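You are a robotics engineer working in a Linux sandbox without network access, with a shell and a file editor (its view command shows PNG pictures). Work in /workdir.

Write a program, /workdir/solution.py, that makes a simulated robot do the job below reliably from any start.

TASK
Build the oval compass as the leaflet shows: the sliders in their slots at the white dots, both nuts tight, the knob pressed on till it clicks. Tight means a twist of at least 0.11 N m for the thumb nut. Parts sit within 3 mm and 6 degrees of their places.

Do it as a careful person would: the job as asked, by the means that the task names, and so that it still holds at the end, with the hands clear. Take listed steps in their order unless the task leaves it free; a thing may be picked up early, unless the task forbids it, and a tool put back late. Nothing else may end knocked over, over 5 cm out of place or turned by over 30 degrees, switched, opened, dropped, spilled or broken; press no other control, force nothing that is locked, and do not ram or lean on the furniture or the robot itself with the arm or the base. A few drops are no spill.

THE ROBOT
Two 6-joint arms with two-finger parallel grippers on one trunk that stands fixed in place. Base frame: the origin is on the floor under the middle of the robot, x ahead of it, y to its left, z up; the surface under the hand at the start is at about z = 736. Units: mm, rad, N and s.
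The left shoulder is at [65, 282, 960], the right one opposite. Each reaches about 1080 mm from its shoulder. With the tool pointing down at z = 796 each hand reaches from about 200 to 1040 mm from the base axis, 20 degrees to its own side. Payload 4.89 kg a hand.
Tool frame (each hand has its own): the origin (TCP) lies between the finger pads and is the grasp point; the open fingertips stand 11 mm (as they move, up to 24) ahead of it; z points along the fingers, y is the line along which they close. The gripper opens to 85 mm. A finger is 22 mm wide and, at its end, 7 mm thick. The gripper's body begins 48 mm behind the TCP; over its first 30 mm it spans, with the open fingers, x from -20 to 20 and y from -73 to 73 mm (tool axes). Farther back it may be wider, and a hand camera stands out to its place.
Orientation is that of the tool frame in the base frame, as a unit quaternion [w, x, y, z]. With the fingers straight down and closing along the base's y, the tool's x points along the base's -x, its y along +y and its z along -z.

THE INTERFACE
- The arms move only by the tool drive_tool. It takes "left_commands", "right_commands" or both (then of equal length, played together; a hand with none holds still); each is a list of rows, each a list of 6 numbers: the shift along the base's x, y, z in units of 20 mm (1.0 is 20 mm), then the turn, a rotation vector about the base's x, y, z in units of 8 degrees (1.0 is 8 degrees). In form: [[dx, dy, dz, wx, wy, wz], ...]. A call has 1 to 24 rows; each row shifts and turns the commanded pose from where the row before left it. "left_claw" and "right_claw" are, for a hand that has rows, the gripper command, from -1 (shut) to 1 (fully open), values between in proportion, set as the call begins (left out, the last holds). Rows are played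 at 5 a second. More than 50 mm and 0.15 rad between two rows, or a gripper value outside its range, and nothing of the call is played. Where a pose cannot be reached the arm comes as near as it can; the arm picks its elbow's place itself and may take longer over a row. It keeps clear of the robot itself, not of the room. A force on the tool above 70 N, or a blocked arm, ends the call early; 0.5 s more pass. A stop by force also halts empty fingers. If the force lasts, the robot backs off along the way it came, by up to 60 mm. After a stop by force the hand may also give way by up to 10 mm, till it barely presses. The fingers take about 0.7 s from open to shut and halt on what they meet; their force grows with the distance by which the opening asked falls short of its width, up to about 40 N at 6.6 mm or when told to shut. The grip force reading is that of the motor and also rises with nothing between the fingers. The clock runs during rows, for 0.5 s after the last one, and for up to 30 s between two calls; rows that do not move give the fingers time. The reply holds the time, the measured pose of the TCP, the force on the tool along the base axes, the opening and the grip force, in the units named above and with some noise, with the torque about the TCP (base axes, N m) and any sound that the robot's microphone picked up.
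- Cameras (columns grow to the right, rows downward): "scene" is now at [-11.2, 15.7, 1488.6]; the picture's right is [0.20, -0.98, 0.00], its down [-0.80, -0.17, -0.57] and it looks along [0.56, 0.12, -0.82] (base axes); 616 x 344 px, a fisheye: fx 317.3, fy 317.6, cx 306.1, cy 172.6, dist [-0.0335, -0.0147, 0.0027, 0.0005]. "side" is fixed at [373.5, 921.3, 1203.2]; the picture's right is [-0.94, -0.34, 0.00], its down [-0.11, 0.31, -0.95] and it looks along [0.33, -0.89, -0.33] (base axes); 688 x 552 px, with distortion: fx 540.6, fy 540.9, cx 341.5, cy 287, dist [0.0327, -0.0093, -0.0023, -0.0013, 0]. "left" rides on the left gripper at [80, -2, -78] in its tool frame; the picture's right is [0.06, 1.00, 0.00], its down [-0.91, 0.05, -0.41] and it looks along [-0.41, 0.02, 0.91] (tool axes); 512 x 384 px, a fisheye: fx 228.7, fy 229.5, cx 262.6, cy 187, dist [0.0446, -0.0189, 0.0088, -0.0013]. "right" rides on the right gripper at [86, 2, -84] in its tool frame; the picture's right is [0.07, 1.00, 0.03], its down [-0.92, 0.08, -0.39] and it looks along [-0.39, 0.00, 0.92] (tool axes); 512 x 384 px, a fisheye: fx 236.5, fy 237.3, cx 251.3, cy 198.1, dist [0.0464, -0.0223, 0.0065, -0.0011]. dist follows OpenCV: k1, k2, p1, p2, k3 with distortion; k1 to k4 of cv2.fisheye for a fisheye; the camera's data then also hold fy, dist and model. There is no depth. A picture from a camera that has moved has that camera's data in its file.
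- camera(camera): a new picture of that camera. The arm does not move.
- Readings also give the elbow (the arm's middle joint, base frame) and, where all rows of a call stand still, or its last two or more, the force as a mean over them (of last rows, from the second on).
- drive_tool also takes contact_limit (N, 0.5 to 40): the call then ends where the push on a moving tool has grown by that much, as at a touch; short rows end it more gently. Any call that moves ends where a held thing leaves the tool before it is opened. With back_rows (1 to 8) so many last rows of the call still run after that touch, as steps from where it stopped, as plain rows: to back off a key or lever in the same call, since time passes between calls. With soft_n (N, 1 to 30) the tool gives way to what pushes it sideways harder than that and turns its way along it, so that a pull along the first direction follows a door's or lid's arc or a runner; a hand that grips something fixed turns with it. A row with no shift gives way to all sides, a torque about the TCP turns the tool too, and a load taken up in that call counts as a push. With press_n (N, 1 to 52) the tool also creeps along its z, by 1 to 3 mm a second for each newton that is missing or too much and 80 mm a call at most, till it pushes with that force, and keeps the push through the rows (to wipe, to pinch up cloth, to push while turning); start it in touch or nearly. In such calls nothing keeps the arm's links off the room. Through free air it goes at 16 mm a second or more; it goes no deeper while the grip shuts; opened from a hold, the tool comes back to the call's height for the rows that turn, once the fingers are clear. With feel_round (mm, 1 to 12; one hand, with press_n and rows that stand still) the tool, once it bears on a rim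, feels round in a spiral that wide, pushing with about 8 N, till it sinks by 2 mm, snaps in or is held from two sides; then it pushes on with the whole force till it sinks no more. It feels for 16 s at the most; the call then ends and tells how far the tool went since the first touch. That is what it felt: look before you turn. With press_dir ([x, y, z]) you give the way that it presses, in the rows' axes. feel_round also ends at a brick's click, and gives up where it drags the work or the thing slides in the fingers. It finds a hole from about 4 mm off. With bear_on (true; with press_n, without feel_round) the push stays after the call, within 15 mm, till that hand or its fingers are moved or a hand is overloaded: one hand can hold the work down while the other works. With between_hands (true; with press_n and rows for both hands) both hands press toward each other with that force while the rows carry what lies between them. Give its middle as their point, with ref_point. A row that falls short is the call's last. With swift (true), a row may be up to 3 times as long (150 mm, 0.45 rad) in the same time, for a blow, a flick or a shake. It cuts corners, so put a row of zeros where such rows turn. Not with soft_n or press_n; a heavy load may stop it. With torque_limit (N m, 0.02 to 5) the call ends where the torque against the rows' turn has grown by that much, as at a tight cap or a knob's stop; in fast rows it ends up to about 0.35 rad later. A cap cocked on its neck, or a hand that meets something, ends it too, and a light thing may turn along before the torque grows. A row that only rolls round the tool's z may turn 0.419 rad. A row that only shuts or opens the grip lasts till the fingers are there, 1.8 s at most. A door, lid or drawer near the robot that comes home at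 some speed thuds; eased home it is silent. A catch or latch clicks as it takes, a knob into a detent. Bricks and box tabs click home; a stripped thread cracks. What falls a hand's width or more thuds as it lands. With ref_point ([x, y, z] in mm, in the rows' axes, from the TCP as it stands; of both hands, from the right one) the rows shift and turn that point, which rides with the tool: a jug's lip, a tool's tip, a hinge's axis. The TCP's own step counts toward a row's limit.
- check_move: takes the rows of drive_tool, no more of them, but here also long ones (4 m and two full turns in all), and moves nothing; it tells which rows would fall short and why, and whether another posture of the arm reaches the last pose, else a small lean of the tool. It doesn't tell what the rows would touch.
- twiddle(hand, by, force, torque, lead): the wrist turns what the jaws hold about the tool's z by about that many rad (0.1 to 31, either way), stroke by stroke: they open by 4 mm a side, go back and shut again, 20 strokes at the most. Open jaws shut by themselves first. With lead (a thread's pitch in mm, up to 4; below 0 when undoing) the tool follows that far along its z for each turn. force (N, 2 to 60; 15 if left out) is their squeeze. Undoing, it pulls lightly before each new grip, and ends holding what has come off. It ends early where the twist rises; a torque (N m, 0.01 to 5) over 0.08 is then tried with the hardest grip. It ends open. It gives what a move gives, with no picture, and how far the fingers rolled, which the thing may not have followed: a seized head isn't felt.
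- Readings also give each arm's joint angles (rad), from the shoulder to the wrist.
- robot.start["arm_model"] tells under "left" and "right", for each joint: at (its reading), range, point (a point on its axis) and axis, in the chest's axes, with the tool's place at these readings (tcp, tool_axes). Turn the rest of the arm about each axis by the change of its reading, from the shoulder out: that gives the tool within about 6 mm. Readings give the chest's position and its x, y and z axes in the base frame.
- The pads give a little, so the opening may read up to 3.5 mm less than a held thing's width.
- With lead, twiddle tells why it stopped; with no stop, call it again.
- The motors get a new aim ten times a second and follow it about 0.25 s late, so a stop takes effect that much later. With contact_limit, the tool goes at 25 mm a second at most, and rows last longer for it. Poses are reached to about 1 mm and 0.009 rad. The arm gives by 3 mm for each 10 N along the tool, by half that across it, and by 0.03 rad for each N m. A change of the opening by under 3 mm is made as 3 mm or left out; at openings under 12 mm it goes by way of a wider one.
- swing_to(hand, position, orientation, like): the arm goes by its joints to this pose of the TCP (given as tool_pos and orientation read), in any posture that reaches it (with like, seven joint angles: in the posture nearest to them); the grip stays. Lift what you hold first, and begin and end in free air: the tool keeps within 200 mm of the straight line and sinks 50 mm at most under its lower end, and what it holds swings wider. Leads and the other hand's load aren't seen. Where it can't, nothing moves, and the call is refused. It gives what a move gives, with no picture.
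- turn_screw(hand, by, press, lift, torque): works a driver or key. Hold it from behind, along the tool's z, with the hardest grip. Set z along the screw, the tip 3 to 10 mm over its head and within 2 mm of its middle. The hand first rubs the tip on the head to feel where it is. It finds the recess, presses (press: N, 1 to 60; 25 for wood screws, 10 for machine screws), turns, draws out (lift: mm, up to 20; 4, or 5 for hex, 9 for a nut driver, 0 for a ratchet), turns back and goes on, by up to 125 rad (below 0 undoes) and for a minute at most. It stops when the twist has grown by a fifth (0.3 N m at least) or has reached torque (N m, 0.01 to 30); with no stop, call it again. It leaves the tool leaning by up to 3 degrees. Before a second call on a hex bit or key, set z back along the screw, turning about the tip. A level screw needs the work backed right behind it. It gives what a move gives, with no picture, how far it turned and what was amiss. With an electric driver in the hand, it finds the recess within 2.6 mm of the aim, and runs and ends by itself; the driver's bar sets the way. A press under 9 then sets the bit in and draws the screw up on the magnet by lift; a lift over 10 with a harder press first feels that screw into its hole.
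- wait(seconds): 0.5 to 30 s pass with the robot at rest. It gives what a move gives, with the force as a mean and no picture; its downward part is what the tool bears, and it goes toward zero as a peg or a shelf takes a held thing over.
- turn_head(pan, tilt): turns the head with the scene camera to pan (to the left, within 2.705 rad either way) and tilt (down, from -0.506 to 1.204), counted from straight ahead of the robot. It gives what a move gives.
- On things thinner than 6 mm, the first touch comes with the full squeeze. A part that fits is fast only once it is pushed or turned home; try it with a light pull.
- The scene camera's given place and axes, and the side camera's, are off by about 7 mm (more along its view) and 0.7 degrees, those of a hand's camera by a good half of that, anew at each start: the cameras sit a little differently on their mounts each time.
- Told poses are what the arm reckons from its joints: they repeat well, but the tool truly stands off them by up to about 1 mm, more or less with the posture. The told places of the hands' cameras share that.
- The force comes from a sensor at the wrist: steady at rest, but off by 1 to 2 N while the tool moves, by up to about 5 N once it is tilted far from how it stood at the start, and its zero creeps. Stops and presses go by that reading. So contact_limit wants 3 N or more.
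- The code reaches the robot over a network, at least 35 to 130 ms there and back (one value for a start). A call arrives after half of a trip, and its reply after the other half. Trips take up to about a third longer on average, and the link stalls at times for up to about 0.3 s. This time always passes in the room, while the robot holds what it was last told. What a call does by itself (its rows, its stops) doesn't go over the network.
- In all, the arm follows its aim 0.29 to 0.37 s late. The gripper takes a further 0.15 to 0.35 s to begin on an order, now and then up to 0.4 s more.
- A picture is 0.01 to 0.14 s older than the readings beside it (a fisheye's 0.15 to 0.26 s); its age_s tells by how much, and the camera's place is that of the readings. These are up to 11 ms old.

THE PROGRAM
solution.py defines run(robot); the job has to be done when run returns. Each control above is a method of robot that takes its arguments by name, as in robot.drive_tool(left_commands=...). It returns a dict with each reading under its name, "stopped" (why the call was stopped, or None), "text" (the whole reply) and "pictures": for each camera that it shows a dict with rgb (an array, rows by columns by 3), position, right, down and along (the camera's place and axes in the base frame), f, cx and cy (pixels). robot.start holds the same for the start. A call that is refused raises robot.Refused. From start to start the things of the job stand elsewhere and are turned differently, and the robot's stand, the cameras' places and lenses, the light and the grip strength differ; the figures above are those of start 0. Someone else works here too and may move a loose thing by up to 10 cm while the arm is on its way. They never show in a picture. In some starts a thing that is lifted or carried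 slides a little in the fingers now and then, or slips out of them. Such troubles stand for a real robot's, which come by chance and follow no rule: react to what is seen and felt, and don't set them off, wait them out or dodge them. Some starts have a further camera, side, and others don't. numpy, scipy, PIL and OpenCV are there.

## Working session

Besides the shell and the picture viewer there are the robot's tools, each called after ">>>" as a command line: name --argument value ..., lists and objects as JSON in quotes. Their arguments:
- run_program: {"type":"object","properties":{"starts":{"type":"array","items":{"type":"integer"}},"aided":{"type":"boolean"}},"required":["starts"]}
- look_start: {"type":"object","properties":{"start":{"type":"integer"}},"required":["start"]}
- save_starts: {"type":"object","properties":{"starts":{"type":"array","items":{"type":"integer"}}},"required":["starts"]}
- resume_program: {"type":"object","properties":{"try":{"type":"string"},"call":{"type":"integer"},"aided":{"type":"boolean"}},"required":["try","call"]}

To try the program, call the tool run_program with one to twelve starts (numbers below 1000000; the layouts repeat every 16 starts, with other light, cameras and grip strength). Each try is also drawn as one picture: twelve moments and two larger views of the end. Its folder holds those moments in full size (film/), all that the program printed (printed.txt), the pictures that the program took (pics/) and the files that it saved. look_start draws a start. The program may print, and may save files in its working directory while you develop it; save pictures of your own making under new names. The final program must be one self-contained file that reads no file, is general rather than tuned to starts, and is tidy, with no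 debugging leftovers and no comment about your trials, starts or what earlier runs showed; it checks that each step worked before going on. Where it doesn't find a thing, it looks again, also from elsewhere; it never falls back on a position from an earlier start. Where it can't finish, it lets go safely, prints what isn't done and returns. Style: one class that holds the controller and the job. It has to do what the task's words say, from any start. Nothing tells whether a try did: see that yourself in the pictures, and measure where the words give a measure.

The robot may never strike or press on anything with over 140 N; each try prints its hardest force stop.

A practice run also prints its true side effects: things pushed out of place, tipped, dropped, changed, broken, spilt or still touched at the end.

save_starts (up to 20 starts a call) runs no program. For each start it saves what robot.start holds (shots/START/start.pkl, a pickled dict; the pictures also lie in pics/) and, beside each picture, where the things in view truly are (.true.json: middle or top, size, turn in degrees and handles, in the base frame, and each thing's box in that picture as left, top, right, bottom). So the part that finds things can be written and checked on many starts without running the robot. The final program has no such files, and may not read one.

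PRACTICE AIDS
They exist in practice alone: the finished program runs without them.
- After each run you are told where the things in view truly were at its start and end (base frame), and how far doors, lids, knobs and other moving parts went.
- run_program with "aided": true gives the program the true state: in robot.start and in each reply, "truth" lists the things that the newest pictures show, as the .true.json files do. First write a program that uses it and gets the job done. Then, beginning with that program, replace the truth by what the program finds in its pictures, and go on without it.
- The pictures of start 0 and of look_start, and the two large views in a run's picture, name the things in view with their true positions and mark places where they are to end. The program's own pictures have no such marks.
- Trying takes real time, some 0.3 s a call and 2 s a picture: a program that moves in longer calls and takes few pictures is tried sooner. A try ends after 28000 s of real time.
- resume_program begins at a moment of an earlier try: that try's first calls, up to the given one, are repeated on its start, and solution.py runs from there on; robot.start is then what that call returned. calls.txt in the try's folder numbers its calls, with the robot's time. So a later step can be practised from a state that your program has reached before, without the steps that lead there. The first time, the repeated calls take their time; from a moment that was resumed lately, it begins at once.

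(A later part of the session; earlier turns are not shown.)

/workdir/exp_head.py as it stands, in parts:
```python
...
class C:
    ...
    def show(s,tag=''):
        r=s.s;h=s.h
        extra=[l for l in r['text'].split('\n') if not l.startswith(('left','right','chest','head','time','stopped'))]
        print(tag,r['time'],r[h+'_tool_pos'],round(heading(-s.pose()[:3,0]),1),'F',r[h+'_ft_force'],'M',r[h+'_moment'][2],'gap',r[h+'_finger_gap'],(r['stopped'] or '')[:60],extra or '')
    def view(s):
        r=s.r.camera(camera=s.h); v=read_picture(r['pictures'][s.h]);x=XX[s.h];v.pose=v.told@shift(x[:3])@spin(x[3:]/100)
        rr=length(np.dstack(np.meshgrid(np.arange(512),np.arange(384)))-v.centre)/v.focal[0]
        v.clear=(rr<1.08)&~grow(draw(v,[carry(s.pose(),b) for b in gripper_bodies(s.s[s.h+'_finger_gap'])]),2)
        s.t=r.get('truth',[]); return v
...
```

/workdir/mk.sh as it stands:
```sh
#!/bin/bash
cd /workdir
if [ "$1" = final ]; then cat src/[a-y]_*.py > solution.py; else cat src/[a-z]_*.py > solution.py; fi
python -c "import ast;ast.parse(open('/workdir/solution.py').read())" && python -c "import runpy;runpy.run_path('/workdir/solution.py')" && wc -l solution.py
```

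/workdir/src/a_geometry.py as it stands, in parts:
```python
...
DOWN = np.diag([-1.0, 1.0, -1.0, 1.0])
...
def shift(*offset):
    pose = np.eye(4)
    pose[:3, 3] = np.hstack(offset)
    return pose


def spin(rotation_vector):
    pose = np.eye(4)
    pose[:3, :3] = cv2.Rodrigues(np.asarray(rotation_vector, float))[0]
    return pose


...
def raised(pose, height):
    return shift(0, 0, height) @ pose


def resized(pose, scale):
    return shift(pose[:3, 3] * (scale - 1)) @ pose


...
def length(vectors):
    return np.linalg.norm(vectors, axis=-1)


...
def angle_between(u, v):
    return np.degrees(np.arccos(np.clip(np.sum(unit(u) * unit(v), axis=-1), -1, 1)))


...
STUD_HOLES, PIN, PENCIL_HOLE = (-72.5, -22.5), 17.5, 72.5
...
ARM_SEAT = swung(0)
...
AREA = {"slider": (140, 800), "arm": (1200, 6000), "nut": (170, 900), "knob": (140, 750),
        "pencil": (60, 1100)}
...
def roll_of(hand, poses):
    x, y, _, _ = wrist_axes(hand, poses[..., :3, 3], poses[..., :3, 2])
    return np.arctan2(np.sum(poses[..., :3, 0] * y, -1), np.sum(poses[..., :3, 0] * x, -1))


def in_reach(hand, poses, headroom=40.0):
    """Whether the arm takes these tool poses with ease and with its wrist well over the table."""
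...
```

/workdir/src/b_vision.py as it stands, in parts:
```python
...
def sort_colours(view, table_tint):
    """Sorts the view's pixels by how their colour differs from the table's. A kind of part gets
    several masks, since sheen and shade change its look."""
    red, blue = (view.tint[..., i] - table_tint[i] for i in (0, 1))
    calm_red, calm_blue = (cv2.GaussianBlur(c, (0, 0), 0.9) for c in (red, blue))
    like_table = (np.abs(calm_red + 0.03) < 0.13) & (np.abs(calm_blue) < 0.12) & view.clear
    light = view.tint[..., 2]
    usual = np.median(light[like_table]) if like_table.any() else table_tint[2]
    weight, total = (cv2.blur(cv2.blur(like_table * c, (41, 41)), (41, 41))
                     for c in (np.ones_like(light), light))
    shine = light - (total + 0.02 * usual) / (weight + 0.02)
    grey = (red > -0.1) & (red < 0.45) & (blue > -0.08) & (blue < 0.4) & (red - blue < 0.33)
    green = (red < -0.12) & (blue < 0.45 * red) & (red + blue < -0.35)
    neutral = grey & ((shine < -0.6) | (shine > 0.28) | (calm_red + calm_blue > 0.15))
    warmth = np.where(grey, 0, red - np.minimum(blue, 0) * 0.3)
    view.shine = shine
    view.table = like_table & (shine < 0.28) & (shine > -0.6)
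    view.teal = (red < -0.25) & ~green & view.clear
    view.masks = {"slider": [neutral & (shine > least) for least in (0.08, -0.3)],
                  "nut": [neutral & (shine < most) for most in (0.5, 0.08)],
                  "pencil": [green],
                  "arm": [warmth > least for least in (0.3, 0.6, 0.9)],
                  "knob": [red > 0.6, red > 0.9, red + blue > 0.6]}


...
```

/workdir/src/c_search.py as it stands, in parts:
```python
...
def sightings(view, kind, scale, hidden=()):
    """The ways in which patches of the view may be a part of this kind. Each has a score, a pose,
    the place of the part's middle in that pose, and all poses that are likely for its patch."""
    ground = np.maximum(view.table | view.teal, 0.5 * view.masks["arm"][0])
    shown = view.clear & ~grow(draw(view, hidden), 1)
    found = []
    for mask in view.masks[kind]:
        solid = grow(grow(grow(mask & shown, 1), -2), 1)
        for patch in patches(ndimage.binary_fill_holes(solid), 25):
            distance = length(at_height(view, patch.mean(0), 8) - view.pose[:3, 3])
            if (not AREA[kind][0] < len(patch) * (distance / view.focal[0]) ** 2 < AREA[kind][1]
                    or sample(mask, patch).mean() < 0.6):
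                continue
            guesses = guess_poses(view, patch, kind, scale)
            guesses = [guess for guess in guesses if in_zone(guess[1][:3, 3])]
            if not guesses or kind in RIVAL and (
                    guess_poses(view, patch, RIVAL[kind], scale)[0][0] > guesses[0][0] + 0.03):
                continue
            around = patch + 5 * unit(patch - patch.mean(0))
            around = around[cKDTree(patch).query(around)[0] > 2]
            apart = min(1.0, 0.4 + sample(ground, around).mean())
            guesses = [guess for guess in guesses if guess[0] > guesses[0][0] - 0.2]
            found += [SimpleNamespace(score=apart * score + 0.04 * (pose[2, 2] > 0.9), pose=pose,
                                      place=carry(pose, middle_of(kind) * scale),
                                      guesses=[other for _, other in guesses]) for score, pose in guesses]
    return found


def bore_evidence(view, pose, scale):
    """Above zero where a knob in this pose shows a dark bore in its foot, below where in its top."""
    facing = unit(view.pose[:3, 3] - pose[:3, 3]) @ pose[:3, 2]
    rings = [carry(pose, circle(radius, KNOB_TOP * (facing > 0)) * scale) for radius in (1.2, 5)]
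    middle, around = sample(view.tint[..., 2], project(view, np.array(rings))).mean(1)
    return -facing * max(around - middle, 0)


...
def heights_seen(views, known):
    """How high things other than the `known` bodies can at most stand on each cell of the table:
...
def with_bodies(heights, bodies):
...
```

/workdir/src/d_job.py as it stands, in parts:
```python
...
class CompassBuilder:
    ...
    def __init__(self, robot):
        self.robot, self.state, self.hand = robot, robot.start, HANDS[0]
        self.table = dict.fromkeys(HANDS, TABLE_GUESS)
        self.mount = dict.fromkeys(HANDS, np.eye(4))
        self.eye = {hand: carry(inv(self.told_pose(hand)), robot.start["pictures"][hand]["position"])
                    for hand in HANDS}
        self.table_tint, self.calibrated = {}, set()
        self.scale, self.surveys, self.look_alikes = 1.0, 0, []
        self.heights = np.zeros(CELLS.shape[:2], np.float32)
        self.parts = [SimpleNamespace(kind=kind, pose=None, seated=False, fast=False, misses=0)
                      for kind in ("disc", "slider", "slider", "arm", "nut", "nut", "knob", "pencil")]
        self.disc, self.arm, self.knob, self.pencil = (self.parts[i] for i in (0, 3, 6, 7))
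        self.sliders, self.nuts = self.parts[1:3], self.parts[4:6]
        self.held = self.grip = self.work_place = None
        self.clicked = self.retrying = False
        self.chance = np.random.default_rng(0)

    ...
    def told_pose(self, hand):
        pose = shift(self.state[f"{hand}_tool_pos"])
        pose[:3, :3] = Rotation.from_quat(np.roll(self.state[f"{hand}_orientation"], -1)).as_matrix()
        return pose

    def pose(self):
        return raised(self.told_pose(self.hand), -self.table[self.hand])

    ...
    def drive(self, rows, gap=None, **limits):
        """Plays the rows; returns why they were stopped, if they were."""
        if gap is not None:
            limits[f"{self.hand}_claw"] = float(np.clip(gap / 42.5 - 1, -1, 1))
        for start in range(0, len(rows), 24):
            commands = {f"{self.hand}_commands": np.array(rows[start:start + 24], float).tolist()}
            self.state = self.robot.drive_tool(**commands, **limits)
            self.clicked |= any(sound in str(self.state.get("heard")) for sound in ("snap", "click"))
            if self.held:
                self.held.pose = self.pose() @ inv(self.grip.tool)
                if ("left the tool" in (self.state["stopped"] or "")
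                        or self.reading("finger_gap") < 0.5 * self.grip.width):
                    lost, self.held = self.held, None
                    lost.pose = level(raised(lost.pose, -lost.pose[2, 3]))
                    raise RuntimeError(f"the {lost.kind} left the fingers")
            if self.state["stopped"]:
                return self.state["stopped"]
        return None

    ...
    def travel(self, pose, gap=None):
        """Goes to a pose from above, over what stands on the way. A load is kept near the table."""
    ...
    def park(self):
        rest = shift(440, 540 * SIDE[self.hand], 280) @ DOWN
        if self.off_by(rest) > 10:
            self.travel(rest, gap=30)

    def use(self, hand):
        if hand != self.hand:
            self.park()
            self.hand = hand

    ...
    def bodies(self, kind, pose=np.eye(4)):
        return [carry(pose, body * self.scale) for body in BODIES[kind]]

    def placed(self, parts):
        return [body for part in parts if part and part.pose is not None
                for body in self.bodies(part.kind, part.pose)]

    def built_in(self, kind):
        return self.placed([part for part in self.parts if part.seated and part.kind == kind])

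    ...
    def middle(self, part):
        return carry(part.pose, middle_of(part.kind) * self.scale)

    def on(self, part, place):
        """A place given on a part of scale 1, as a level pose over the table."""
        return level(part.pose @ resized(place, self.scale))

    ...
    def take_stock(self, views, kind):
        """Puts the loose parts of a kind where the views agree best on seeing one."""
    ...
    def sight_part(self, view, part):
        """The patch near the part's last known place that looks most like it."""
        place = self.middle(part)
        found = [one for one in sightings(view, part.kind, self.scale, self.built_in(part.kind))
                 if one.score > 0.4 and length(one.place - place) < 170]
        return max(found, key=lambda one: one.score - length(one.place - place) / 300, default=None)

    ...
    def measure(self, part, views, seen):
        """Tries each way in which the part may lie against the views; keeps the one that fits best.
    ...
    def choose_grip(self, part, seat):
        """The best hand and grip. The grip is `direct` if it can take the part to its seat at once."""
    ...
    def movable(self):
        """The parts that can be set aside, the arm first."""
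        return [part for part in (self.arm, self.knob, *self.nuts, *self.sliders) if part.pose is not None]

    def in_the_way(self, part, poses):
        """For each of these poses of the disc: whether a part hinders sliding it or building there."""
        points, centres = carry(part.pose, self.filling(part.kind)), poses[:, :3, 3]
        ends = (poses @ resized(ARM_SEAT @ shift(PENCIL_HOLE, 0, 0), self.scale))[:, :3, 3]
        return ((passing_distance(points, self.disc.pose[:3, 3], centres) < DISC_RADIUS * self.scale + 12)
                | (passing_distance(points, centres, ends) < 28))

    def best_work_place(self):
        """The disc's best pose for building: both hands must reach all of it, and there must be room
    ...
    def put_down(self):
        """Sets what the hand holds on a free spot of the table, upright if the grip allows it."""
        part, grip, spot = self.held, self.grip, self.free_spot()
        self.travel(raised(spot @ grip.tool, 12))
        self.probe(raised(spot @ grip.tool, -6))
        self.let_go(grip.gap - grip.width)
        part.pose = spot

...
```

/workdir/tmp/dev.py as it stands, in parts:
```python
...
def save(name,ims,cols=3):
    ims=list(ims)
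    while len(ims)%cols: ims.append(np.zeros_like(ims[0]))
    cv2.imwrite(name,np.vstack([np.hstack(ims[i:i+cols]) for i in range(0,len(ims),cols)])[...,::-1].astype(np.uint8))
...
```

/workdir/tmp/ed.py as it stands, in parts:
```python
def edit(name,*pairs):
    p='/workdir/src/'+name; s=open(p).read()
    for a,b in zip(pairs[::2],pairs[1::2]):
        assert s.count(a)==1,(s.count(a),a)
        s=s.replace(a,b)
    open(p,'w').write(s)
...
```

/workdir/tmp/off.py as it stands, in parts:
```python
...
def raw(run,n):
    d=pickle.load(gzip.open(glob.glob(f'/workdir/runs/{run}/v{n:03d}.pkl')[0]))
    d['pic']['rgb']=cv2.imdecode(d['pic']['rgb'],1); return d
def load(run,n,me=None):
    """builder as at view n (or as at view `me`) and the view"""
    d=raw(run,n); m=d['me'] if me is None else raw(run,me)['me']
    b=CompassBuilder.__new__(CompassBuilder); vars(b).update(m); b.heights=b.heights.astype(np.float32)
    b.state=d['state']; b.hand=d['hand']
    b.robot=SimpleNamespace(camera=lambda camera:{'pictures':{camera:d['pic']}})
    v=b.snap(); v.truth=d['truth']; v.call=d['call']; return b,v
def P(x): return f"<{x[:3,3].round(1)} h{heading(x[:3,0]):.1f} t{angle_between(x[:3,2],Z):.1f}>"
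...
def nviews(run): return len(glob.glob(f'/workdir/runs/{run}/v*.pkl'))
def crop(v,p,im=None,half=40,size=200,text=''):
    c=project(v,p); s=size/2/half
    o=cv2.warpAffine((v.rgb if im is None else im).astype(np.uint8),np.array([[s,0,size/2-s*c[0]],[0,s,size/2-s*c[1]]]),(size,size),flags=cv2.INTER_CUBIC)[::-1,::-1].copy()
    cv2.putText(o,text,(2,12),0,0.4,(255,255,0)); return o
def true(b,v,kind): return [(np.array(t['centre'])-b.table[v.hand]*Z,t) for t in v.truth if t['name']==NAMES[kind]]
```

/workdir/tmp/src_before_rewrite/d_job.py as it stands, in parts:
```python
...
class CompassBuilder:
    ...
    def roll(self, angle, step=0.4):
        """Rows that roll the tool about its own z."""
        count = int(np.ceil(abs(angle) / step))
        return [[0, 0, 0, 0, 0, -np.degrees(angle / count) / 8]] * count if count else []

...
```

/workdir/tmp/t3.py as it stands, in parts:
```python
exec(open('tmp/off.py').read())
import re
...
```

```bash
            if grip.direct:
                return
            self.put_down()
        raise RuntimeError(f"the {part.kind} does not come to stand where it can be taken")

    def insert(self, aim, depth):
        """Lowers the held part from `depth` over its seat, where the tool is at `aim`; feels for the
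        hole if it lands on a rim. Tells whether it went in."""
        self.travel(raised(aim, depth + 10))
        self.align(raised(aim, depth + 4))
        self.probe(raised(aim, -6), 1.5)
        for search in ({}, {"feel_round": 4}) if self.held.kind in ("arm", "nut", "knob") else ():
            if 3.5 < (self.pose() - aim)[2, 3] < depth + 3:
                self.drive([STILL] * 4, press_n=8, **search)
                self.unload()
        return -4.5 < (self.pose() - aim)[2, 3] < 3.5

    def install(self, part, seat_of, viewpoint, depth):
        """Fetches the part, measures both it and the compass anew and lowers it into its seat,
        which `seat_of` gives by the newest measures."""
        self.fetch(part, seat_of())
        twist = self.best_twist(seat_of())
        for tries in range(3):
            self.see_held(self.inspect(viewpoint, seat_of() @ twist @ self.grip.tool))
            aside = shift(self.chance.uniform(-0.6, 0.6, 2) * tries, 0)
            self.clicked = False
            if self.insert(aside @ seat_of() @ twist @ self.grip.tool, depth * self.scale):
                return
        raise RuntimeError(f"the {part.kind} does not go into its place")

    def nudge(self, part, pose, tips, width):
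        """Takes a built-in part with the fingertips at this place on it and slides it to a pose."""
        tools = resized(tips, self.scale) @ twists(180) @ DOWN @ shift(0, 0, -tip_length(width))
        tool = tools[np.abs(roll_of(self.hand, pose @ tools)).argmin()]
        start = shift(part.pose[:2, 3], pose[2, 3]) @ resized(level(part.pose), 0)
        self.grasp(part, SimpleNamespace(pose=start, tool=tool, width=width * self.scale, gap=width + 10))
        self.probe(pose @ inv(start) @ self.pose())
        self.let_go()
        part.pose = pose

    # ------------------------------------------------------------ the leaflet's steps

    def lay_out_disc(self):
        """Brings the disc to where both hands can work on it, and calibrates their cameras there."""
        if not self.movable():
            self.survey()
        if self.arm.pose is None:
            self.find(self.arm)
        waiting = list(HANDS)
        for _ in range(16):
            self.work_place = self.best_work_place()
            hindrances = [part for part in self.movable() if self.in_the_way(part, self.work_place[None])[0]]
            if hindrances:
                self.set_aside(hindrances[0])
            elif not np.allclose(self.work_place, self.disc.pose):
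                self.slide_disc()
            elif waiting:
                self.calibrate(waiting.pop(waiting.index(self.hand) if self.hand in waiting else 0))
            else:
                return
        raise RuntimeError("the disc does not come to lie where it can be built on")

    def slide_disc(self):
        """Slides the disc to the work place and turns it there, as far as one grip can take it."""
        expected = carry(self.disc.pose, DOTS)
        grip = self.find(self.disc)
        if length(carry(self.disc.pose, DOTS) - expected).max() > 8:
            return
        start, shares = self.disc.pose, np.linspace(0, 1, 13)[1:]
        shove, yaw = (self.work_place - start)[:3, 3], heading((inv(start) @ self.work_place)[:3, 0])
        poses = ([shift(share * shove) @ start for share in shares]
                 + [shift(shove) @ start @ turn(Z, share * yaw) for share in shares if abs(yaw) > 5])
        self.pick(self.disc, grip)
        tools = (raised(pose @ grip.tool, 2) for pose in poses)
        self.move(*itertools.takewhile(lambda tool: in_reach(self.hand, tool, 0), tools), step=5, contact_limit=8)
        self.probe(raised(self.pose(), -5), 1.5)
        self.let_go(grip.gap - grip.width)
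        self.chart(self.inspect(np.eye(4)))

    def fit_slider(self, index):
        slider, seat = self.sliders[index], SLIDER_SEATS[index]
        run_in = SLOT_ENTRY - length(seat[:2, 3])
        if not slider.seated:
            self.install(slider, lambda: self.on(self.disc, seat @ shift(run_in, 0, 0)),
                         shift(10, -10, DISC_TOP), DISC_TOP - SLOT_FLOOR)
            self.held, slider.seated = None, True
            self.drive([STILL] * 2, gap=STUD_WIDTH + 8)
            self.drive([STILL] * 2, gap=0)
            self.probe(shift(-run_in * self.scale * self.on(self.disc, seat)[:3, 0]) @ self.pose(), 3.0)
            self.let_go()
        for tries in range(4):
            if (not any(self.see_slider(self.check(seat @ shift(x, 0, 0)), slider, seat) for x in (-12, 15))
                    or self.slider_errors()[index] > (run_in - 5) * self.scale and tries > 0):
                slider.seated = False
                raise RuntimeError("the slider is not in its slot")
            if self.slider_errors()[index] < 0.8 + 0.2 * tries:
                return
            self.nudge(slider, self.on(self.disc, seat), shift(0, 0, 12) @ turn(Z, 90), STUD_WIDTH)
        raise RuntimeError("the slider does not stay at its dots")

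    def fit_arm(self):
        def seat():
            near, far = (self.on(slider, shift(0, 0, NECK_TOP))[:3, 3] for slider in self.sliders)
            return (shift((near + far) / 2) @ turn(Z, heading(far - near))
                    @ shift(-np.mean(STUD_HOLES) * self.scale, 0, 0))

        if not self.arm.seated:
            if self.retrying:
                self.set_aside(self.arm)
                self.fit_slider(0)
                self.fit_slider(1)
            self.install(self.arm, seat, shift(10, -15, DISC_TOP), STUD_TOP - NECK_TOP)
            self.arm.seated = True
            self.let_go()
        self.true_up()

    def true_up(self):
        """Checks that the sliders stand at their dots, and swings the arm till they do."""
        for tries in range(4):
            self.check(ARM_SEAT @ shift(-10, 0, ARM_TOP))
            if max(self.slider_errors()) < 1.2 + 0.25 * tries:
                return
            height, width = (15, KNOB_WIDTH) if self.knob.seated else (9, STUD_WIDTH)
            riders = [(part, inv(self.arm.pose) @ part.pose) for part in self.parts[4:] if part.seated]
            self.nudge(self.arm, self.on(self.disc, ARM_SEAT), shift(PIN, 0, height), width)
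            for part, mount in riders:
                part.pose = self.arm.pose @ mount
        raise RuntimeError("the sliders do not stay at their dots")

    def fit_nut(self, index):
        nut, place = self.nuts[index], shift(STUD_HOLES[index], 0, ARM_TOP + THREAD_LENGTH)
        if not nut.seated:
            self.install(nut, lambda: self.on(self.arm, place), ARM_SEAT @ place,
                         STUD_TOP - NECK_TOP - ARM_TOP - THREAD_LENGTH)
            self.held, nut.seated, nut.turns = None, True, 0.0
            self.count_turns(nut, 0.0)
        elif not nut.fast:
            self.confirm(nut, place)
            self.travel(raised(self.round_nut(nut, 0.0), 22), NUT_WIDTH * self.scale + 10)
            if self.probe(self.round_nut(nut, 0.0)) > 3:
                raise RuntimeError("the fingers met something on their way to the nut")
        if not nut.fast:
            self.run_down(nut)
            self.let_go(8)
        self.true_up()

    def count_turns(self, nut, angle):
        """Follows the nut along its thread as it is turned by this angle."""
        nut.turns += angle / (2 * np.pi)
        left = np.clip(THREAD_LENGTH - nut.turns * THREAD_PITCH, 0, THREAD_LENGTH)
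        nut.pose = shift(nut.pose[:2, 3], (ARM_SEAT[2, 3] + ARM_TOP + left) * self.scale)

    def round_nut(self, nut, roll):
        """The tool's pose with the fingers round the nut's head."""
        return self.upright(nut.pose[:3, 3] + (5.5 + tip_length(NUT_WIDTH)) * Z, roll)

    def take_nut(self, nut, roll):
        """Opens round the nut, rolls the wrist to this angle and centres it on the nut."""
        self.unload()
        rows = rolling(roll - roll_of(self.hand, self.pose()))
        self.drive([STILL] + rows, gap=NUT_WIDTH * self.scale + 8)
        self.align(self.round_nut(nut, roll))

    def stroke(self, nut, angle, twist):
        """Turns the nut by an angle, or till it resists with this twist; tells whether it did. A
        push on it keeps the disc from turning along."""
        width = NUT_WIDTH * self.scale
        self.take_nut(nut, -angle / 2)
        stopped = self.drive([STILL] + rolling(angle), gap=width - 3.5, press_n=8, torque_limit=twist)
        if self.reading("finger_gap") < width - 2.5:
            raise RuntimeError("the jaws did not close on the nut")
        self.count_turns(nut, roll_of(self.hand, self.pose()) + angle / 2)
        return bool(stopped)

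    def tighten(self, nut):
        """Turns on in small steps; tells whether the twist at the wrist got high enough."""
        self.take_nut(nut, -1.0)
        self.drive([STILL] * 5, gap=0, press_n=15)
        slack = self.reading("moment")[2]
        for _ in range(20):
            self.drive(rolling(0.035))
            if self.reading("moment")[2] - max(slack, 0) > TIGHT_TWIST:
                self.unload()
                return True
        return False

    def run_down(self, nut):
        """Screws the nut tight. One that binds before it is down is screwed back for a new start."""
        if not any(self.stroke(nut, STROKE, 0.1) and self.tighten(nut) for _ in range(12)):
            raise RuntimeError("the nut does not get tight")
        if nut.turns * THREAD_PITCH < 0.5 * THREAD_LENGTH:
            for _ in range(int(nut.turns * 2 * np.pi / STROKE) + 1):
                self.stroke(nut, -STROKE, 0.5)
            nut.turns = max(nut.turns, 0.0)
            raise RuntimeError("the nut binds before it is down")
        nut.fast = True

    def fit_knob(self):
        place = shift(PIN, 0, ARM_TOP)
        if not self.knob.seated:
            self.install(self.knob, lambda: self.on(self.arm, place), ARM_SEAT @ place, PIN_TOP - ARM_TOP)
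            self.knob.seated = True
            self.let_go()
            self.knob.pose = self.on(self.arm, place)
        if not self.knob.fast:
            self.confirm(self.knob, place)
            self.press_knob()
        self.true_up()

    def press_knob(self):
        """Presses on the knob with shut fingers, harder each time, till it clicks."""
        top = self.upright(self.on(self.knob, shift(0, 0, KNOB_TOP))[:3, 3] + tip_length(0) * Z)
        self.travel(raised(top, 14), gap=0)
        self.align(raised(top, 8))
        if not 0.5 < self.probe(raised(top, -5), 1.5) < 10:
            raise RuntimeError("the knob is not on its pin")
        for force in (20, 30, 40, 52):
            if not self.clicked:
                self.drive([STILL] * 6, press_n=force)
        self.unload()
        self.rise(25)
        if not self.clicked:
            raise RuntimeError("the knob did not click")
        self.knob.fast = True

    def fit_pencil(self):
        place = shift(PENCIL_HOLE, 0, ARM_TOP - COLLAR_FOOT)
        if not self.pencil.seated:
            self.install(self.pencil, lambda: self.on(self.arm, place), ARM_SEAT @ shift(40, 0, ARM_TOP),
                         COLLAR_FOOT)
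            self.pencil.seated = True
            self.let_go()
            self.pencil.pose = self.on(self.arm, place)
        self.confirm(self.pencil, shift(PENCIL_HOLE - 15, 0, ARM_TOP))
        self.true_up()

    # ------------------------------------------------------------ the job

    def recover(self):
        """Leaves the hand empty and clear of the work."""
        if self.held and self.held is not self.disc:
            self.put_down()
        else:
            self.let_go()

    def attempt(self, name, step, *arguments):
        """Tries a step till it works, with a new look round half way; tells whether it did."""
        for tries in range(TRIES + 1):
            self.retrying = tries > 0
            try:
                if self.retrying:
                    self.recover()
                if tries == TRIES // 2 and step != self.park:
                    self.survey()
                if tries < TRIES:
                    step(*arguments)
                    return True
            except (RuntimeError, self.robot.Refused) as trouble:
                print(f"{name}: {trouble}")
        return False

    def build(self):
        steps = [("disc", self.lay_out_disc), ("first slider", self.fit_slider, 0),
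                 ("second slider", self.fit_slider, 1), ("arm", self.fit_arm),
                 ("first nut", self.fit_nut, 0), ("second nut", self.fit_nut, 1),
                 ("knob", self.fit_knob), ("pencil", self.fit_pencil)]
        self.attempt("making room", self.park)
        self.hand = HANDS[1]
        while steps and self.attempt(*steps[0]):
            del steps[0]
        self.attempt("hands clear", self.park)
        print("Not done: " + ", ".join(step[0] for step in steps) if steps else "The compass is built.")


def run(robot):
    CompassBuilder(robot).build()
E
cat > tmp/e.py <<'E'
exec(open('tmp/ed.py').read())
edit('d_job.py','''TRIES = 7
''','''STROKE = 5.6  # rad
TRIES = 7
''')
edit('a_geometry.py','''ROLL_REACH = 242.0, 134.0, 100.0, 797.0, 2.85
''','''ROLL_REACH = 242.0, 134.0, 100.0, 797.0, 2.85
STIFFNESS = 2.8  # N for each mm that the arm gives along the tool
''',
'''def wrist_axes(''','''def clears_table(poses):
    """Whether at all these tool poses everything behind the fingers stays off the table."""
    points = hand_points(30)
    return carry_each(poses, points[points[:, 2] < 0])[..., 2].min() > 8


def wrist_axes(''',
'''        count += 1
''','''        count += 1


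def rolling(angle):
    """The rows that roll an upright tool about its own z by this angle, in rad."""
    count = max(1, int(np.ceil(abs(angle) / 0.4)))
    return [[0, 0, 0, 0, 0, -np.degrees(angle / count) / 8]] * count
''')
redef('c_search.py','heights_seen','''
def heights_seen(views, known):
    """How high things other than the `known` bodies can at most stand on each cell of the table:
    where a line of sight ends on the bare table, there is nothing on it."""
    places = CELLS + LEVELS[:, None, None, None] * Z
    free = places[..., 2] == LEVELS[-1]
    for view in views:
        bare = grow(grow(view.table | grow(draw(view, known), 4) & view.clear, 1), -3)
        free |= sample(bare, project(view, places)) > 0.5
    return LEVELS[free.argmax(0)]
''')
edit('c_search.py','''160, 200, 320])
''','''160, 200, 320])
LOOSE_HEIGHT = LEVELS[6]  # of a thing that has come to lie where the table was bare
''','''               for margin, weight in zip(margins, (1.0, 0.25, 0.08)))
''','''               for margin, weight in zip(margins, (1.0, 0.25, 0.08)))


def effort(hand, heights, poses, gap):
    """What speaks against each of these tool poses; infinite where it is out of reach."""
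    costs = crowding(heights, poses, hand_points(gap)) + 1.5 * roll_of(hand, poses) ** 2
    return np.where(in_reach(hand, poses), costs, np.inf)
''')
edit('z_debug.py',"""    if hasattr(x,'lean'): return f"grip(lean {x.lean} cost""","""    if hasattr(x,'stands'): return f"grip(lean {180-angle_between(x.tool[:3,2],Z):.0f} cost""",
"dots {s.dots_used[h]}","",
"sight_part recover grasp'","sight_part recover grasp best_work_place set_aside slide_disc confirm stroke free_spot'")
E
python tmp/e.py && ./mk.sh && tail -c 300 src/a_geometry.py | cat -A | tail -4; head -3 src/b_vision.py | cat -A | cut -c1-40
```

```text
1749 solution.py
    count = max(1, int(np.ceil(abs(angle) / 0.4)))$
    return [[0, 0, 0, 0, 0, -np.degrees(angle / count) / 8]] * count$
$
$
# --------------------------------------
$
def read_picture(picture):$
```

```bash
cd /workdir && python - <<'E'
s=open('tmp/off.py').read()
s=s.replace("    b.state=d['state']","""    if 'dots_used' in m:
        b.calibrated={h for h,n in m['dots_used'].items() if n}; b.work_place=b.disc.pose; b.retrying=False
        for p in b.parts: p.fast=getattr(p,'tight',False)
    b.state=d['state']""")
open('tmp/off.py','w').write(s)
E
cat > tmp/t4.py <<'E'
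# survey evaluation
exec(open('tmp/off.py').read())
import time
ims=[]
for run in sorted(sum((glob.glob('runs/'+a) for a in sys.argv[1:]),[])):
    run=run[5:]; views=[]
    cal=lambda m:any(m['dots_used'].values()) if 'dots_used' in m else m['calibrated']
    me=next((n for n in range(17,nviews(run)) if cal(raw(run,n)['me'])),None)
    if me is None: continue
    for n in range(8): b,v=load(run,n,me); views.append(v)
    for p in b.parts[1:]: p.pose=None
    txt=''
    for kind in AREA:
        b.take_stock(views,kind)
        ts=sum((true(b,v,kind) for v in views),[])
        found=[s for v in views for s in sightings(v,kind,b.scale)]
        d=lambda p:min([length((p-t[0])[:2]) for t in ts],default=999)
        good=[s.score for s in found if d(s.place)<25]; bad=[s.score for s in found if d(s.place)>=25]
        txt+=f" | {kind[:3]} "+','.join('None' if p.pose is None else f'{d(b.middle(p)):.0f}' for p in b.parts if p.kind==kind)+f" +{max(good,default=0):.2f} -{max(bad,default=0):.2f}"
    disc = max(map(sight_disc, views), key=lambda found: found.score)
    b.heights=heights_seen(views,b.placed(b.parts)+b.bodies('disc',shift(disc.place)))
    t=time.time(); w=b.best_work_place(); hs=[p for p in b.movable() if b.in_the_way(p,w[None])[0]]
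    print(run,txt,P(w),[p.kind for p in hs],f'{time.time()-t:.1f}s')
    im=np.dstack([np.clip(np.sqrt(b.heights)*14,0,255)]*3); z=np.zeros_like(b.heights)
    im[with_bodies(z,b.bodies('disc',w)+b.bodies('arm',w@resized(ARM_SEAT,b.scale)))>0]+=(0,90,0)
    im[with_bodies(z,b.placed(b.parts))>0]=(0,150,255); im[with_bodies(z,b.placed(hs))>0]=(255,0,0)
    im=cv2.resize(im.clip(0,255)[::-1,::-1],None,fx=1.25,fy=1.25).astype(np.uint8); cv2.putText(im,run[9:],(4,20),0,0.7,(255,0,0),2); ims.append(im)
save('tmp/o.png',ims,4)
E
python tmp/t4.py '021*'
cat > tmp/t5.py <<'E'
exec(open('tmp/off.py').read())
import re
for run in ['021_start%d'%i for i in (3,5,6)]:
    log=open(f'runs/{run}/log.txt').read()
    for kind in('knob','pencil'):
      for a,c in re.findall(r'measure \(%s, \(v(\d+), v(\d+)'%kind,log):
        b,v0=load(run,int(a)); _,v1=load(run,int(c)); part=getattr(b,kind); seen=[]
        for v in(v0,v1): seen.append(b.sight_part(v,part)); part.pose=seen[-1].pose
        F=[]; f0=b.fit
        b.fit=lambda *a,**k:(F.append(f0(*a,**k)),F[-1])[1]
        b.measure(part,[v0,v1],seen)
        print(run,kind,[round(s.score,2) for s in seen],P(part.pose),true(b,v1,kind)[0][0].round(1),[(round(angle_between(p[:3,2],Z)),round(m,2),round(sum(bore_evidence(v,p,b.scale) for v in(v0,v1)),2)) for p,m in F])
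    worst=0
    for n in re.findall(r'see_arm \(v(\d+)',log):
        b,v=load(run,int(n)); ts=true(b,v,'knob')
        worst=max([worst]+[s.score for s in sightings(v,'knob',b.scale,b.built_in('knob')) if all(length(s.place-t[0])>25 for t in ts)])
    print('false knob',worst)
print(in_reach('left',shift(440,540,280)@DOWN),roll_of('left',shift(440,540,280)@DOWN))
E
python tmp/t5.py | sed 's/np.float64//g; s/np.float32//g'
```

```text
021_start0  | sli 0,1 +0.98 -0.23 | arm 0 +0.96 -0.46 | nut 1,4 +0.88 -0.42 | kno 1 +0.96 -0.55 | pen 2 +0.83 -0.64 <[705.  50.   0.] h57.4 t0.0> ['knob', 'slider'] 0.4s
021_start1  | sli 2,1 +0.97 -0.35 | arm 2 +0.95 -0.68 | nut 0,5 +0.99 -0.42 | kno 0 +0.95 -0.40 | pen 0 +0.90 -0.57 <[630. 150.   0.] h167.3 t0.0> ['arm', 'slider'] 0.4s
021_start2  | sli 0,3 +0.90 -0.66 | arm 2 +0.95 -0.66 | nut 2,8 +0.89 -0.48 | kno 5 +0.91 -0.53 | pen 2 +0.82 -0.67 <[655. 125.   0.] h-95.2 t0.0> ['arm'] 0.4s
021_start3  | sli 4,5 +0.99 -0.74 | arm 2 +0.98 -0.61 | nut 4,4 +0.98 -0.58 | kno 4 +0.93 -0.65 | pen 9 +0.87 -0.71 <[705.   0.   0.] h-10.8 t0.0> [] 0.4s
021_start4  | sli 1,1 +0.85 -0.64 | arm 7 +0.86 -0.62 | nut 1,11 +0.92 -0.40 | kno 2 +0.90 -0.45 | pen 4 +0.82 -0.49 <[680. 100.   0.] h-69.5 t0.0> ['nut'] 0.4s
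021_start5  | sli 4,5 +0.97 -0.47 | arm 1 +0.97 -0.54 | nut 1,6 +0.90 -0.56 | kno 1 +0.92 -0.61 | pen 5 +0.92 -0.79 <[655. 125.   0.] h75.4 t0.0> [] 0.4s
021_start6  | sli 7,7 +0.85 -0.24 | arm 14 +0.97 -0.86 | nut 6,7 +0.96 -0.46 | kno 6 +0.93 -0.68 | pen 6 +0.82 -0.76 <[655.  50.   0.] h-9.8 t0.0> ['arm', 'knob'] 0.5s
021_start7  | sli 2,1 +0.94 -0.62 | arm 3 +0.95 -0.63 | nut 4,8 +0.88 -0.41 | kno 9 +0.89 -0.64 | pen 2 +0.87 -0.73 <[730. -25.   0.] h151.7 t0.0> ['arm'] 0.4s
021_start3 knob [(0.93), (0.96)] <[ 565.1 -280.5    8.6] h-42.5 t90.0> [ 576.  -285.     8.4] [(90, (0.97), (0.04)), (90, (0.74), (-0.02))]
021_start3 knob [(0.96), (0.97)] <[ 630.  -124.8   -0. ] h-143.7 t0.0> [ 630.  -125.    11.4] [(180, (0.75), (0.0)), (0, (0.96), (0.0))]
021_start3 pencil [(0.71), (0.5)] <[ 916.  -239.4   14. ] h-165.8 t0.0> [ 916.  -240.    50.4] [(0, (0.81), (0.0)), (94, (0.29), (0.02)), (94, (0.21), (0.0))]
false knob 0.6608732099290107
021_start5 knob [(0.93), (0.93)] <[875.3  13.    8.8] h34.6 t90.0> [883.   20.    8.3] [(90, (0.96), (0.0)), (90, (0.79), (0.0))]
021_start5 knob [(0.96), (0.96)] <[630.2  25.2   0. ] h126.4 t0.0> [630.   25.   11.3] [(0, (1.0), (0.0)), (180, (0.79), (0.0))]
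021_start5 pencil [(0.83), (0.49)] <[844.  -89.6  14.2] h-137.6 t0.0> [844. -90.  51.] [(0, (0.88), (0.0))]
021_start5 pencil [(0.8), (0.49)] <[843.9 -89.4  14.2] h49.1 t0.0> [844. -90.  51.] [(0, (0.85), (0.0))]
021_start5 pencil [(0.88), (0.49)] <[844.1 -89.6  14.2] h58.7 t0.0> [844. -90.  51.] [(0, (0.82), (-0.03)), (94, (0.28), (-0.01)), (94, (0.24), (0.0))]
false knob 0.7553991935908921
021_start6 knob [(0.88), (0.96)] <[686.9   6.1   9.6] h-7.6 t90.0> [700.    4.    9.3] [(90, (0.96), (0.04)), (90, (0.78), (-0.03))]
021_start6 knob [(0.94), (1.01)] <[ 629.6 -125.3   -0. ] h-139.5 t0.0> [ 630.  -125.    12.3] [(0, (1.0), (0.0)), (180, (0.77), (0.0))]
021_start6 pencil [(0.83), (0.58)] <[ 865.6 -134.7   15.5] h-157.8 t0.0> [ 866.  -135.    56.3] [(0, (0.84), (0.0))]
false knob 0.7367370607494151
False 0.6488252585991461
```

View /workdir/tmp/o.png

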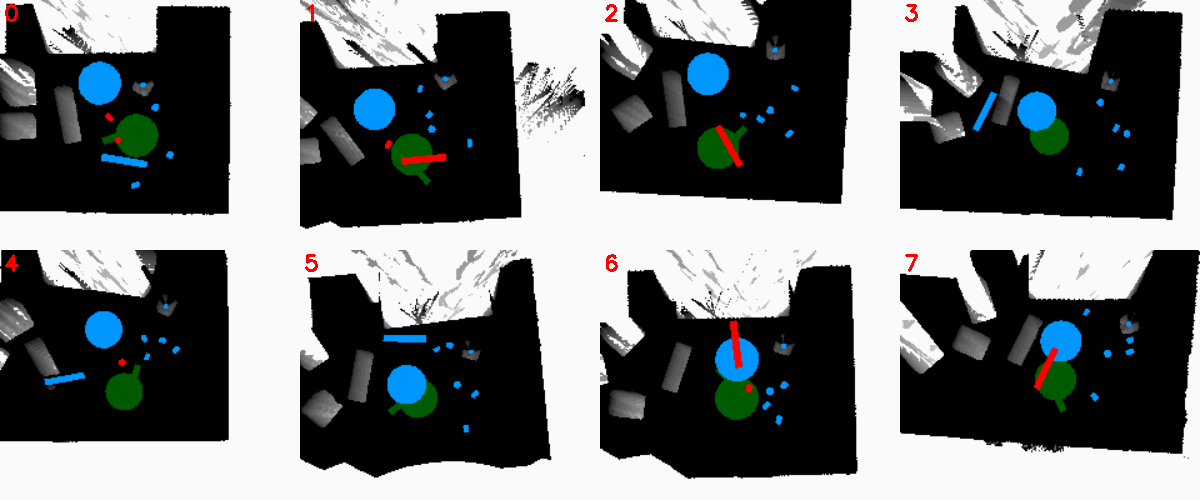

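```bash
cd /workdir && cat > tmp/e.py <<'E'
exec(open('tmp/ed.py').read())
edit('b_vision.py','''"knob": [red > 0.6, red > 0.9, red + blue > 0.6]}''','''"knob": [(red > least) & (blue > -0.3 * red) for least in (0.5, 0.8)]}''')
edit('c_search.py','''    ground = np.maximum(view.table | view.teal, 0.5 * view.masks["arm"][0])
''','''    collar = view.masks["nut"][0] & (kind == "pencil")
    ground = np.maximum(view.table | view.teal | collar, 0.5 * view.masks["arm"][0])
''')
edit('d_job.py','shift(440, 540','shift(460, 540')
E
python tmp/e.py; python tmp/t5.py | sed 's/np.float64//g; s/np.float32//g' | cut -c1-100; python tmp/t4.py '021*' '020*' | sed 's/| sli.*| kno/kno/'
```

```text
021_start3 knob [(0.91), (0.95)] <[ 565.1 -280.5    8.6] h-43.1 t90.0> [ 576.  -285.     8.4] [(90, 
021_start3 knob [(0.99), (1.0)] <[ 630.  -124.8   -0. ] h-135.8 t0.0> [ 630.  -125.    11.4] [(0, (0
021_start3 pencil [(0.71), (0.67)] <[ 916.  -239.4   14. ] h-165.8 t0.0> [ 916.  -240.    50.4] [(0,
false knob 0.6289617749426862
021_start5 knob [(0.93), (0.92)] <[875.3  13.    8.8] h24.1 t90.0> [883.   20.    8.3] [(90, (0.97),
021_start5 knob [(0.97), (1.0)] <[630.2  25.2   0. ] h138.9 t0.0> [630.   25.   11.3] [(0, (1.0), (0
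021_start5 pencil [(0.83), (0.69)] <[844.  -89.6  14.2] h-137.6 t0.0> [844. -90.  51.] [(0, (0.88), 
021_start5 pencil [(0.8), (0.69)] <[843.9 -89.4  14.2] h49.1 t0.0> [844. -90.  51.] [(0, (0.85), (0.
021_start5 pencil [(0.88), (0.69)] <[844.1 -89.6  14.2] h58.7 t0.0> [844. -90.  51.] [(0, (0.82), (-
false knob 0.5410370344424066
021_start6 knob [(0.91), (0.97)] <[686.9   6.1   9.6] h-7.4 t90.0> [700.    4.    9.3] [(90, (0.96),
021_start6 knob [(0.96), (1.0)] <[ 629.6 -125.3   -0. ] h-149.2 t0.0> [ 630.  -125.    12.3] [(0, (1
021_start6 pencil [(0.83), (0.73)] <[ 865.6 -134.7   15.5] h-157.8 t0.0> [ 866.  -135.    56.3] [(0,
false knob 0.6521292860933053
False 0.6488252585991461
020_start0  kno 1 +0.93 -0.34 | pen 4 +0.83 -0.64 <[705.  50.   0.] h57.6 t0.0> ['knob', 'slider'] 0.4s
020_start4  kno 6 +0.91 -0.50 | pen 3 +0.79 -0.60 <[680. 100.   0.] h-69.4 t0.0> ['nut'] 0.4s
020_start6  kno 3 +0.94 -0.43 | pen 5 +0.86 -0.75 <[655.  50.   0.] h-9.2 t0.0> ['arm', 'knob'] 0.5s
020_start8  kno 3 +0.91 -0.59 | pen 2 +0.90 -0.77 <[705.  50.   0.] h-136.7 t0.0> ['arm'] 0.5s
021_start0  kno 1 +0.94 -0.34 | pen 2 +0.84 -0.65 <[705.  50.   0.] h57.4 t0.0> ['knob', 'slider'] 0.5s
021_start1  kno 1 +0.95 -0.50 | pen 0 +0.90 -0.67 <[630. 150.   0.] h167.3 t0.0> ['arm', 'slider'] 0.5s
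021_start2  kno 1 +0.90 -0.45 | pen 2 +0.82 -0.73 <[655. 125.   0.] h-95.2 t0.0> ['arm'] 0.4s
021_start3  kno 2 +0.90 -0.67 | pen 9 +0.87 -0.89 <[705.   0.   0.] h-10.8 t0.0> [] 0.5s
021_start4  kno 11 +0.91 -0.51 | pen 4 +0.82 -0.62 <[680. 100.   0.] h-69.5 t0.0> ['nut'] 0.4s
021_start5  kno 1 +0.92 -0.49 | pen 5 +0.92 -0.79 <[655. 125.   0.] h75.4 t0.0> [] 0.4s
021_start6  kno 3 +0.93 -0.43 | pen 6 +0.86 -0.76 <[655.  50.   0.] h-9.8 t0.0> ['arm', 'knob'] 0.5s
021_start7  kno 14 +0.90 -0.53 | pen 2 +0.87 -0.75 <[730. -25.   0.] h151.7 t0.0> ['arm'] 0.4s
```

```bash
cd /workdir && cat > tmp/t6.py <<'E'
exec(open('tmp/off.py').read())
import re
ims=[]
for run in ['021_start%d'%i for i in (3,5,6)]:
    log=open(f'runs/{run}/log.txt').read(); L=[]
    for n in re.findall(r'see_arm \(v(\d+)',log):
        b,v=load(run,int(n)); ts=true(b,v,'knob')
        L+=[(s.score,crop(v,s.place,text=f'{run[-1]} {s.score:.2f} {s.place.round()}')) for s in sightings(v,'knob',b.scale,b.built_in('knob')) if all(length(s.place-t[0])>25 for t in ts)]
    ims+=[i for _,i in sorted(L,key=first)[-4:]]
for run in ('021_start3','021_start5'):
  L=[]
  for n in range(8):
    b,v=load(run,n,20); ts=true(b,v,'pencil')
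    L+=[(s.score,crop(v,s.place,text=f'{run[-1]} {s.score:.2f} {s.place.round()}')) for s in sightings(v,'pencil',b.scale) if all(length(s.place-t[0])>25 for t in ts)]
  ims+=[i for _,i in sorted(L,key=first)[-3:]]
save('tmp/o.png',ims,6)
E
python tmp/t6.py; ./mk.sh
```

```text
1750 solution.py
```

View /workdir/tmp/o.png

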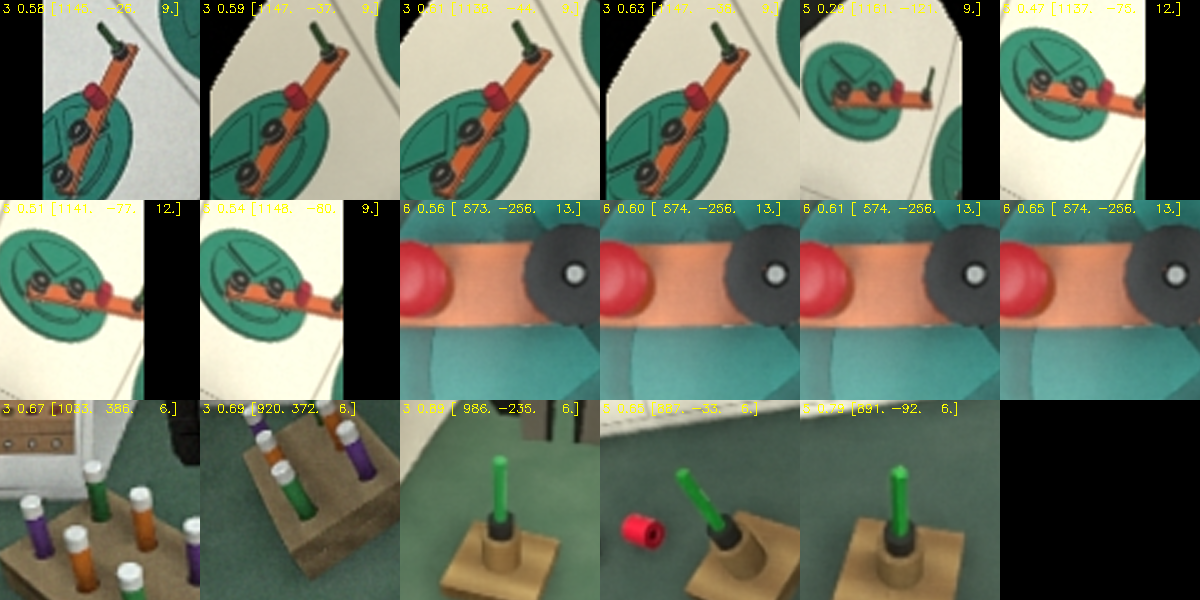

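```bash
cd /workdir && sed -i 's/for least in (0.5, 0.8)\]}/for least in (0.65, 0.9)]}/' src/b_vision.py && ./mk.sh && cat > tmp/t7.py <<'E'
# dry run of the planning code with a fake robot
exec(open('tmp/off.py').read())
import time
b,v=load('021_start3',58)
class R:
    def drive_tool(s,**k):
        h=b.hand; p=b.told_pose(h); st=dict(b.state)
        for r in k[h+'_commands']:
            r=np.array(r); assert length(r[:3])*20<=50
            p=shift(p[:3,3]+r[:3]*20)@spin(np.radians(r[3:]*8))@resized(p,0); T.append(p[:3,3]-b.table[h]*Z)
        st[h+'_tool_pos']=p[:3,3]; st[h+'_orientation']=np.roll(Rotation.from_matrix(p[:3,:3]).as_quat(),1); st['stopped']=None; st[h+'_finger_gap']=18
        return st
b.robot=R(); T=[]
for part in(b.knob,b.pencil):
    t=time.time(); h,g=b.choose_grip(part,b.on(b.arm,shift(PIN,0,6))); print(h,g.direct,g.cost,time.time()-t)
    b.use(h); b.travel(raised(g.pose@g.tool,12)); b.held,b.grip=part,g; T=[]; t=time.time(); b.put_down(); print(time.time()-t,P(part.pose),np.array(T).round()[:34].T)
E
python tmp/t7.py
```

```text
1750 solution.py
right False 21.3891554224733 0.015742778778076172Traceback (most recent call last):
  File "/workdir/tmp/t7.py", line 16, in <module>
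    b.use(h); b.travel(raised(g.pose@g.tool,12)); b.held,b.grip=part,g; T=[]; t=time.time(); b.put_down(); print(time.time()-t,P(part.pose),np.array(T).round()[:34].T)
              ~~~~~~~~^^^^^^^^^^^^^^^^^^^^^^^^^^
  File "sol", line 899, in travel
  File "sol", line 847, in move
  File "sol", line 827, in drive
AttributeError: 'CompassBuilder' object has no attribute 'clicked'
```

```bash
cd /workdir && sed -i 's/b.retrying=False/b.retrying=b.clicked=False/' tmp/off.py && python tmp/t7.py
```

```text
right False 21.3891554224733 0.016852378845214844
0.04389834403991699 <[ 580. -275.    0.] h180.0 t0.0> [[ 585.  585.  586.  586.  587.  588.  588.  589.  590.  590.  591.  592.  592.  592.  593.  594.  594.  595.  596.  596.  597.  598.  598.  599.  599.  599.  599.  599.  599.  599.  599.  599.
   599.  599.]
 [-287. -287. -286. -286. -285. -285. -284. -283. -283. -282. -282. -281. -281. -281. -280. -279. -279. -278. -278. -277. -277. -276. -276. -275. -275. -275. -275. -275. -275. -275. -275. -275.
  -275. -275.]
 [  40.   40.   40.   40.   41.   41.   41.   41.   41.   41.   41.   40.   40.   40.   41.   41.   41.   41.   40.   39.   38.   37.   35.   33.   33.   33.   33.   31.   30.   28.   26.   24.
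    22.   21.]]
right True 0.0 0.06013751029968262
0.061365604400634766 <[ 705. -150.    0.] h180.0 t0.0> [[ 921.  921.  910.  898.  887.  875.  864.  852.  852.  839.  828.  817.  805.  794.  783.  772.  761.  750.  738.  727.  716.  705.  705.  705.  705.  705.  705.  705.  705.  705.  705.  705.
   705.  705.]
 [-246. -246. -254. -262. -269. -277. -285. -292. -292. -286. -275. -264. -252. -241. -230. -218. -207. -195. -184. -173. -161. -150. -150. -150. -150. -150. -150. -150. -150. -150. -150. -150.
  -150. -150.]
 [ 102.  102.  102.  102.  102.  102.   96.   90.   90.   78.   69.   69.   69.   69.   69.   69.   69.   69.   69.   69.   71.   71.   71.   71.   71.   71.   69.   67.   65.   63.   62.   60.
    58.   56.]]
```

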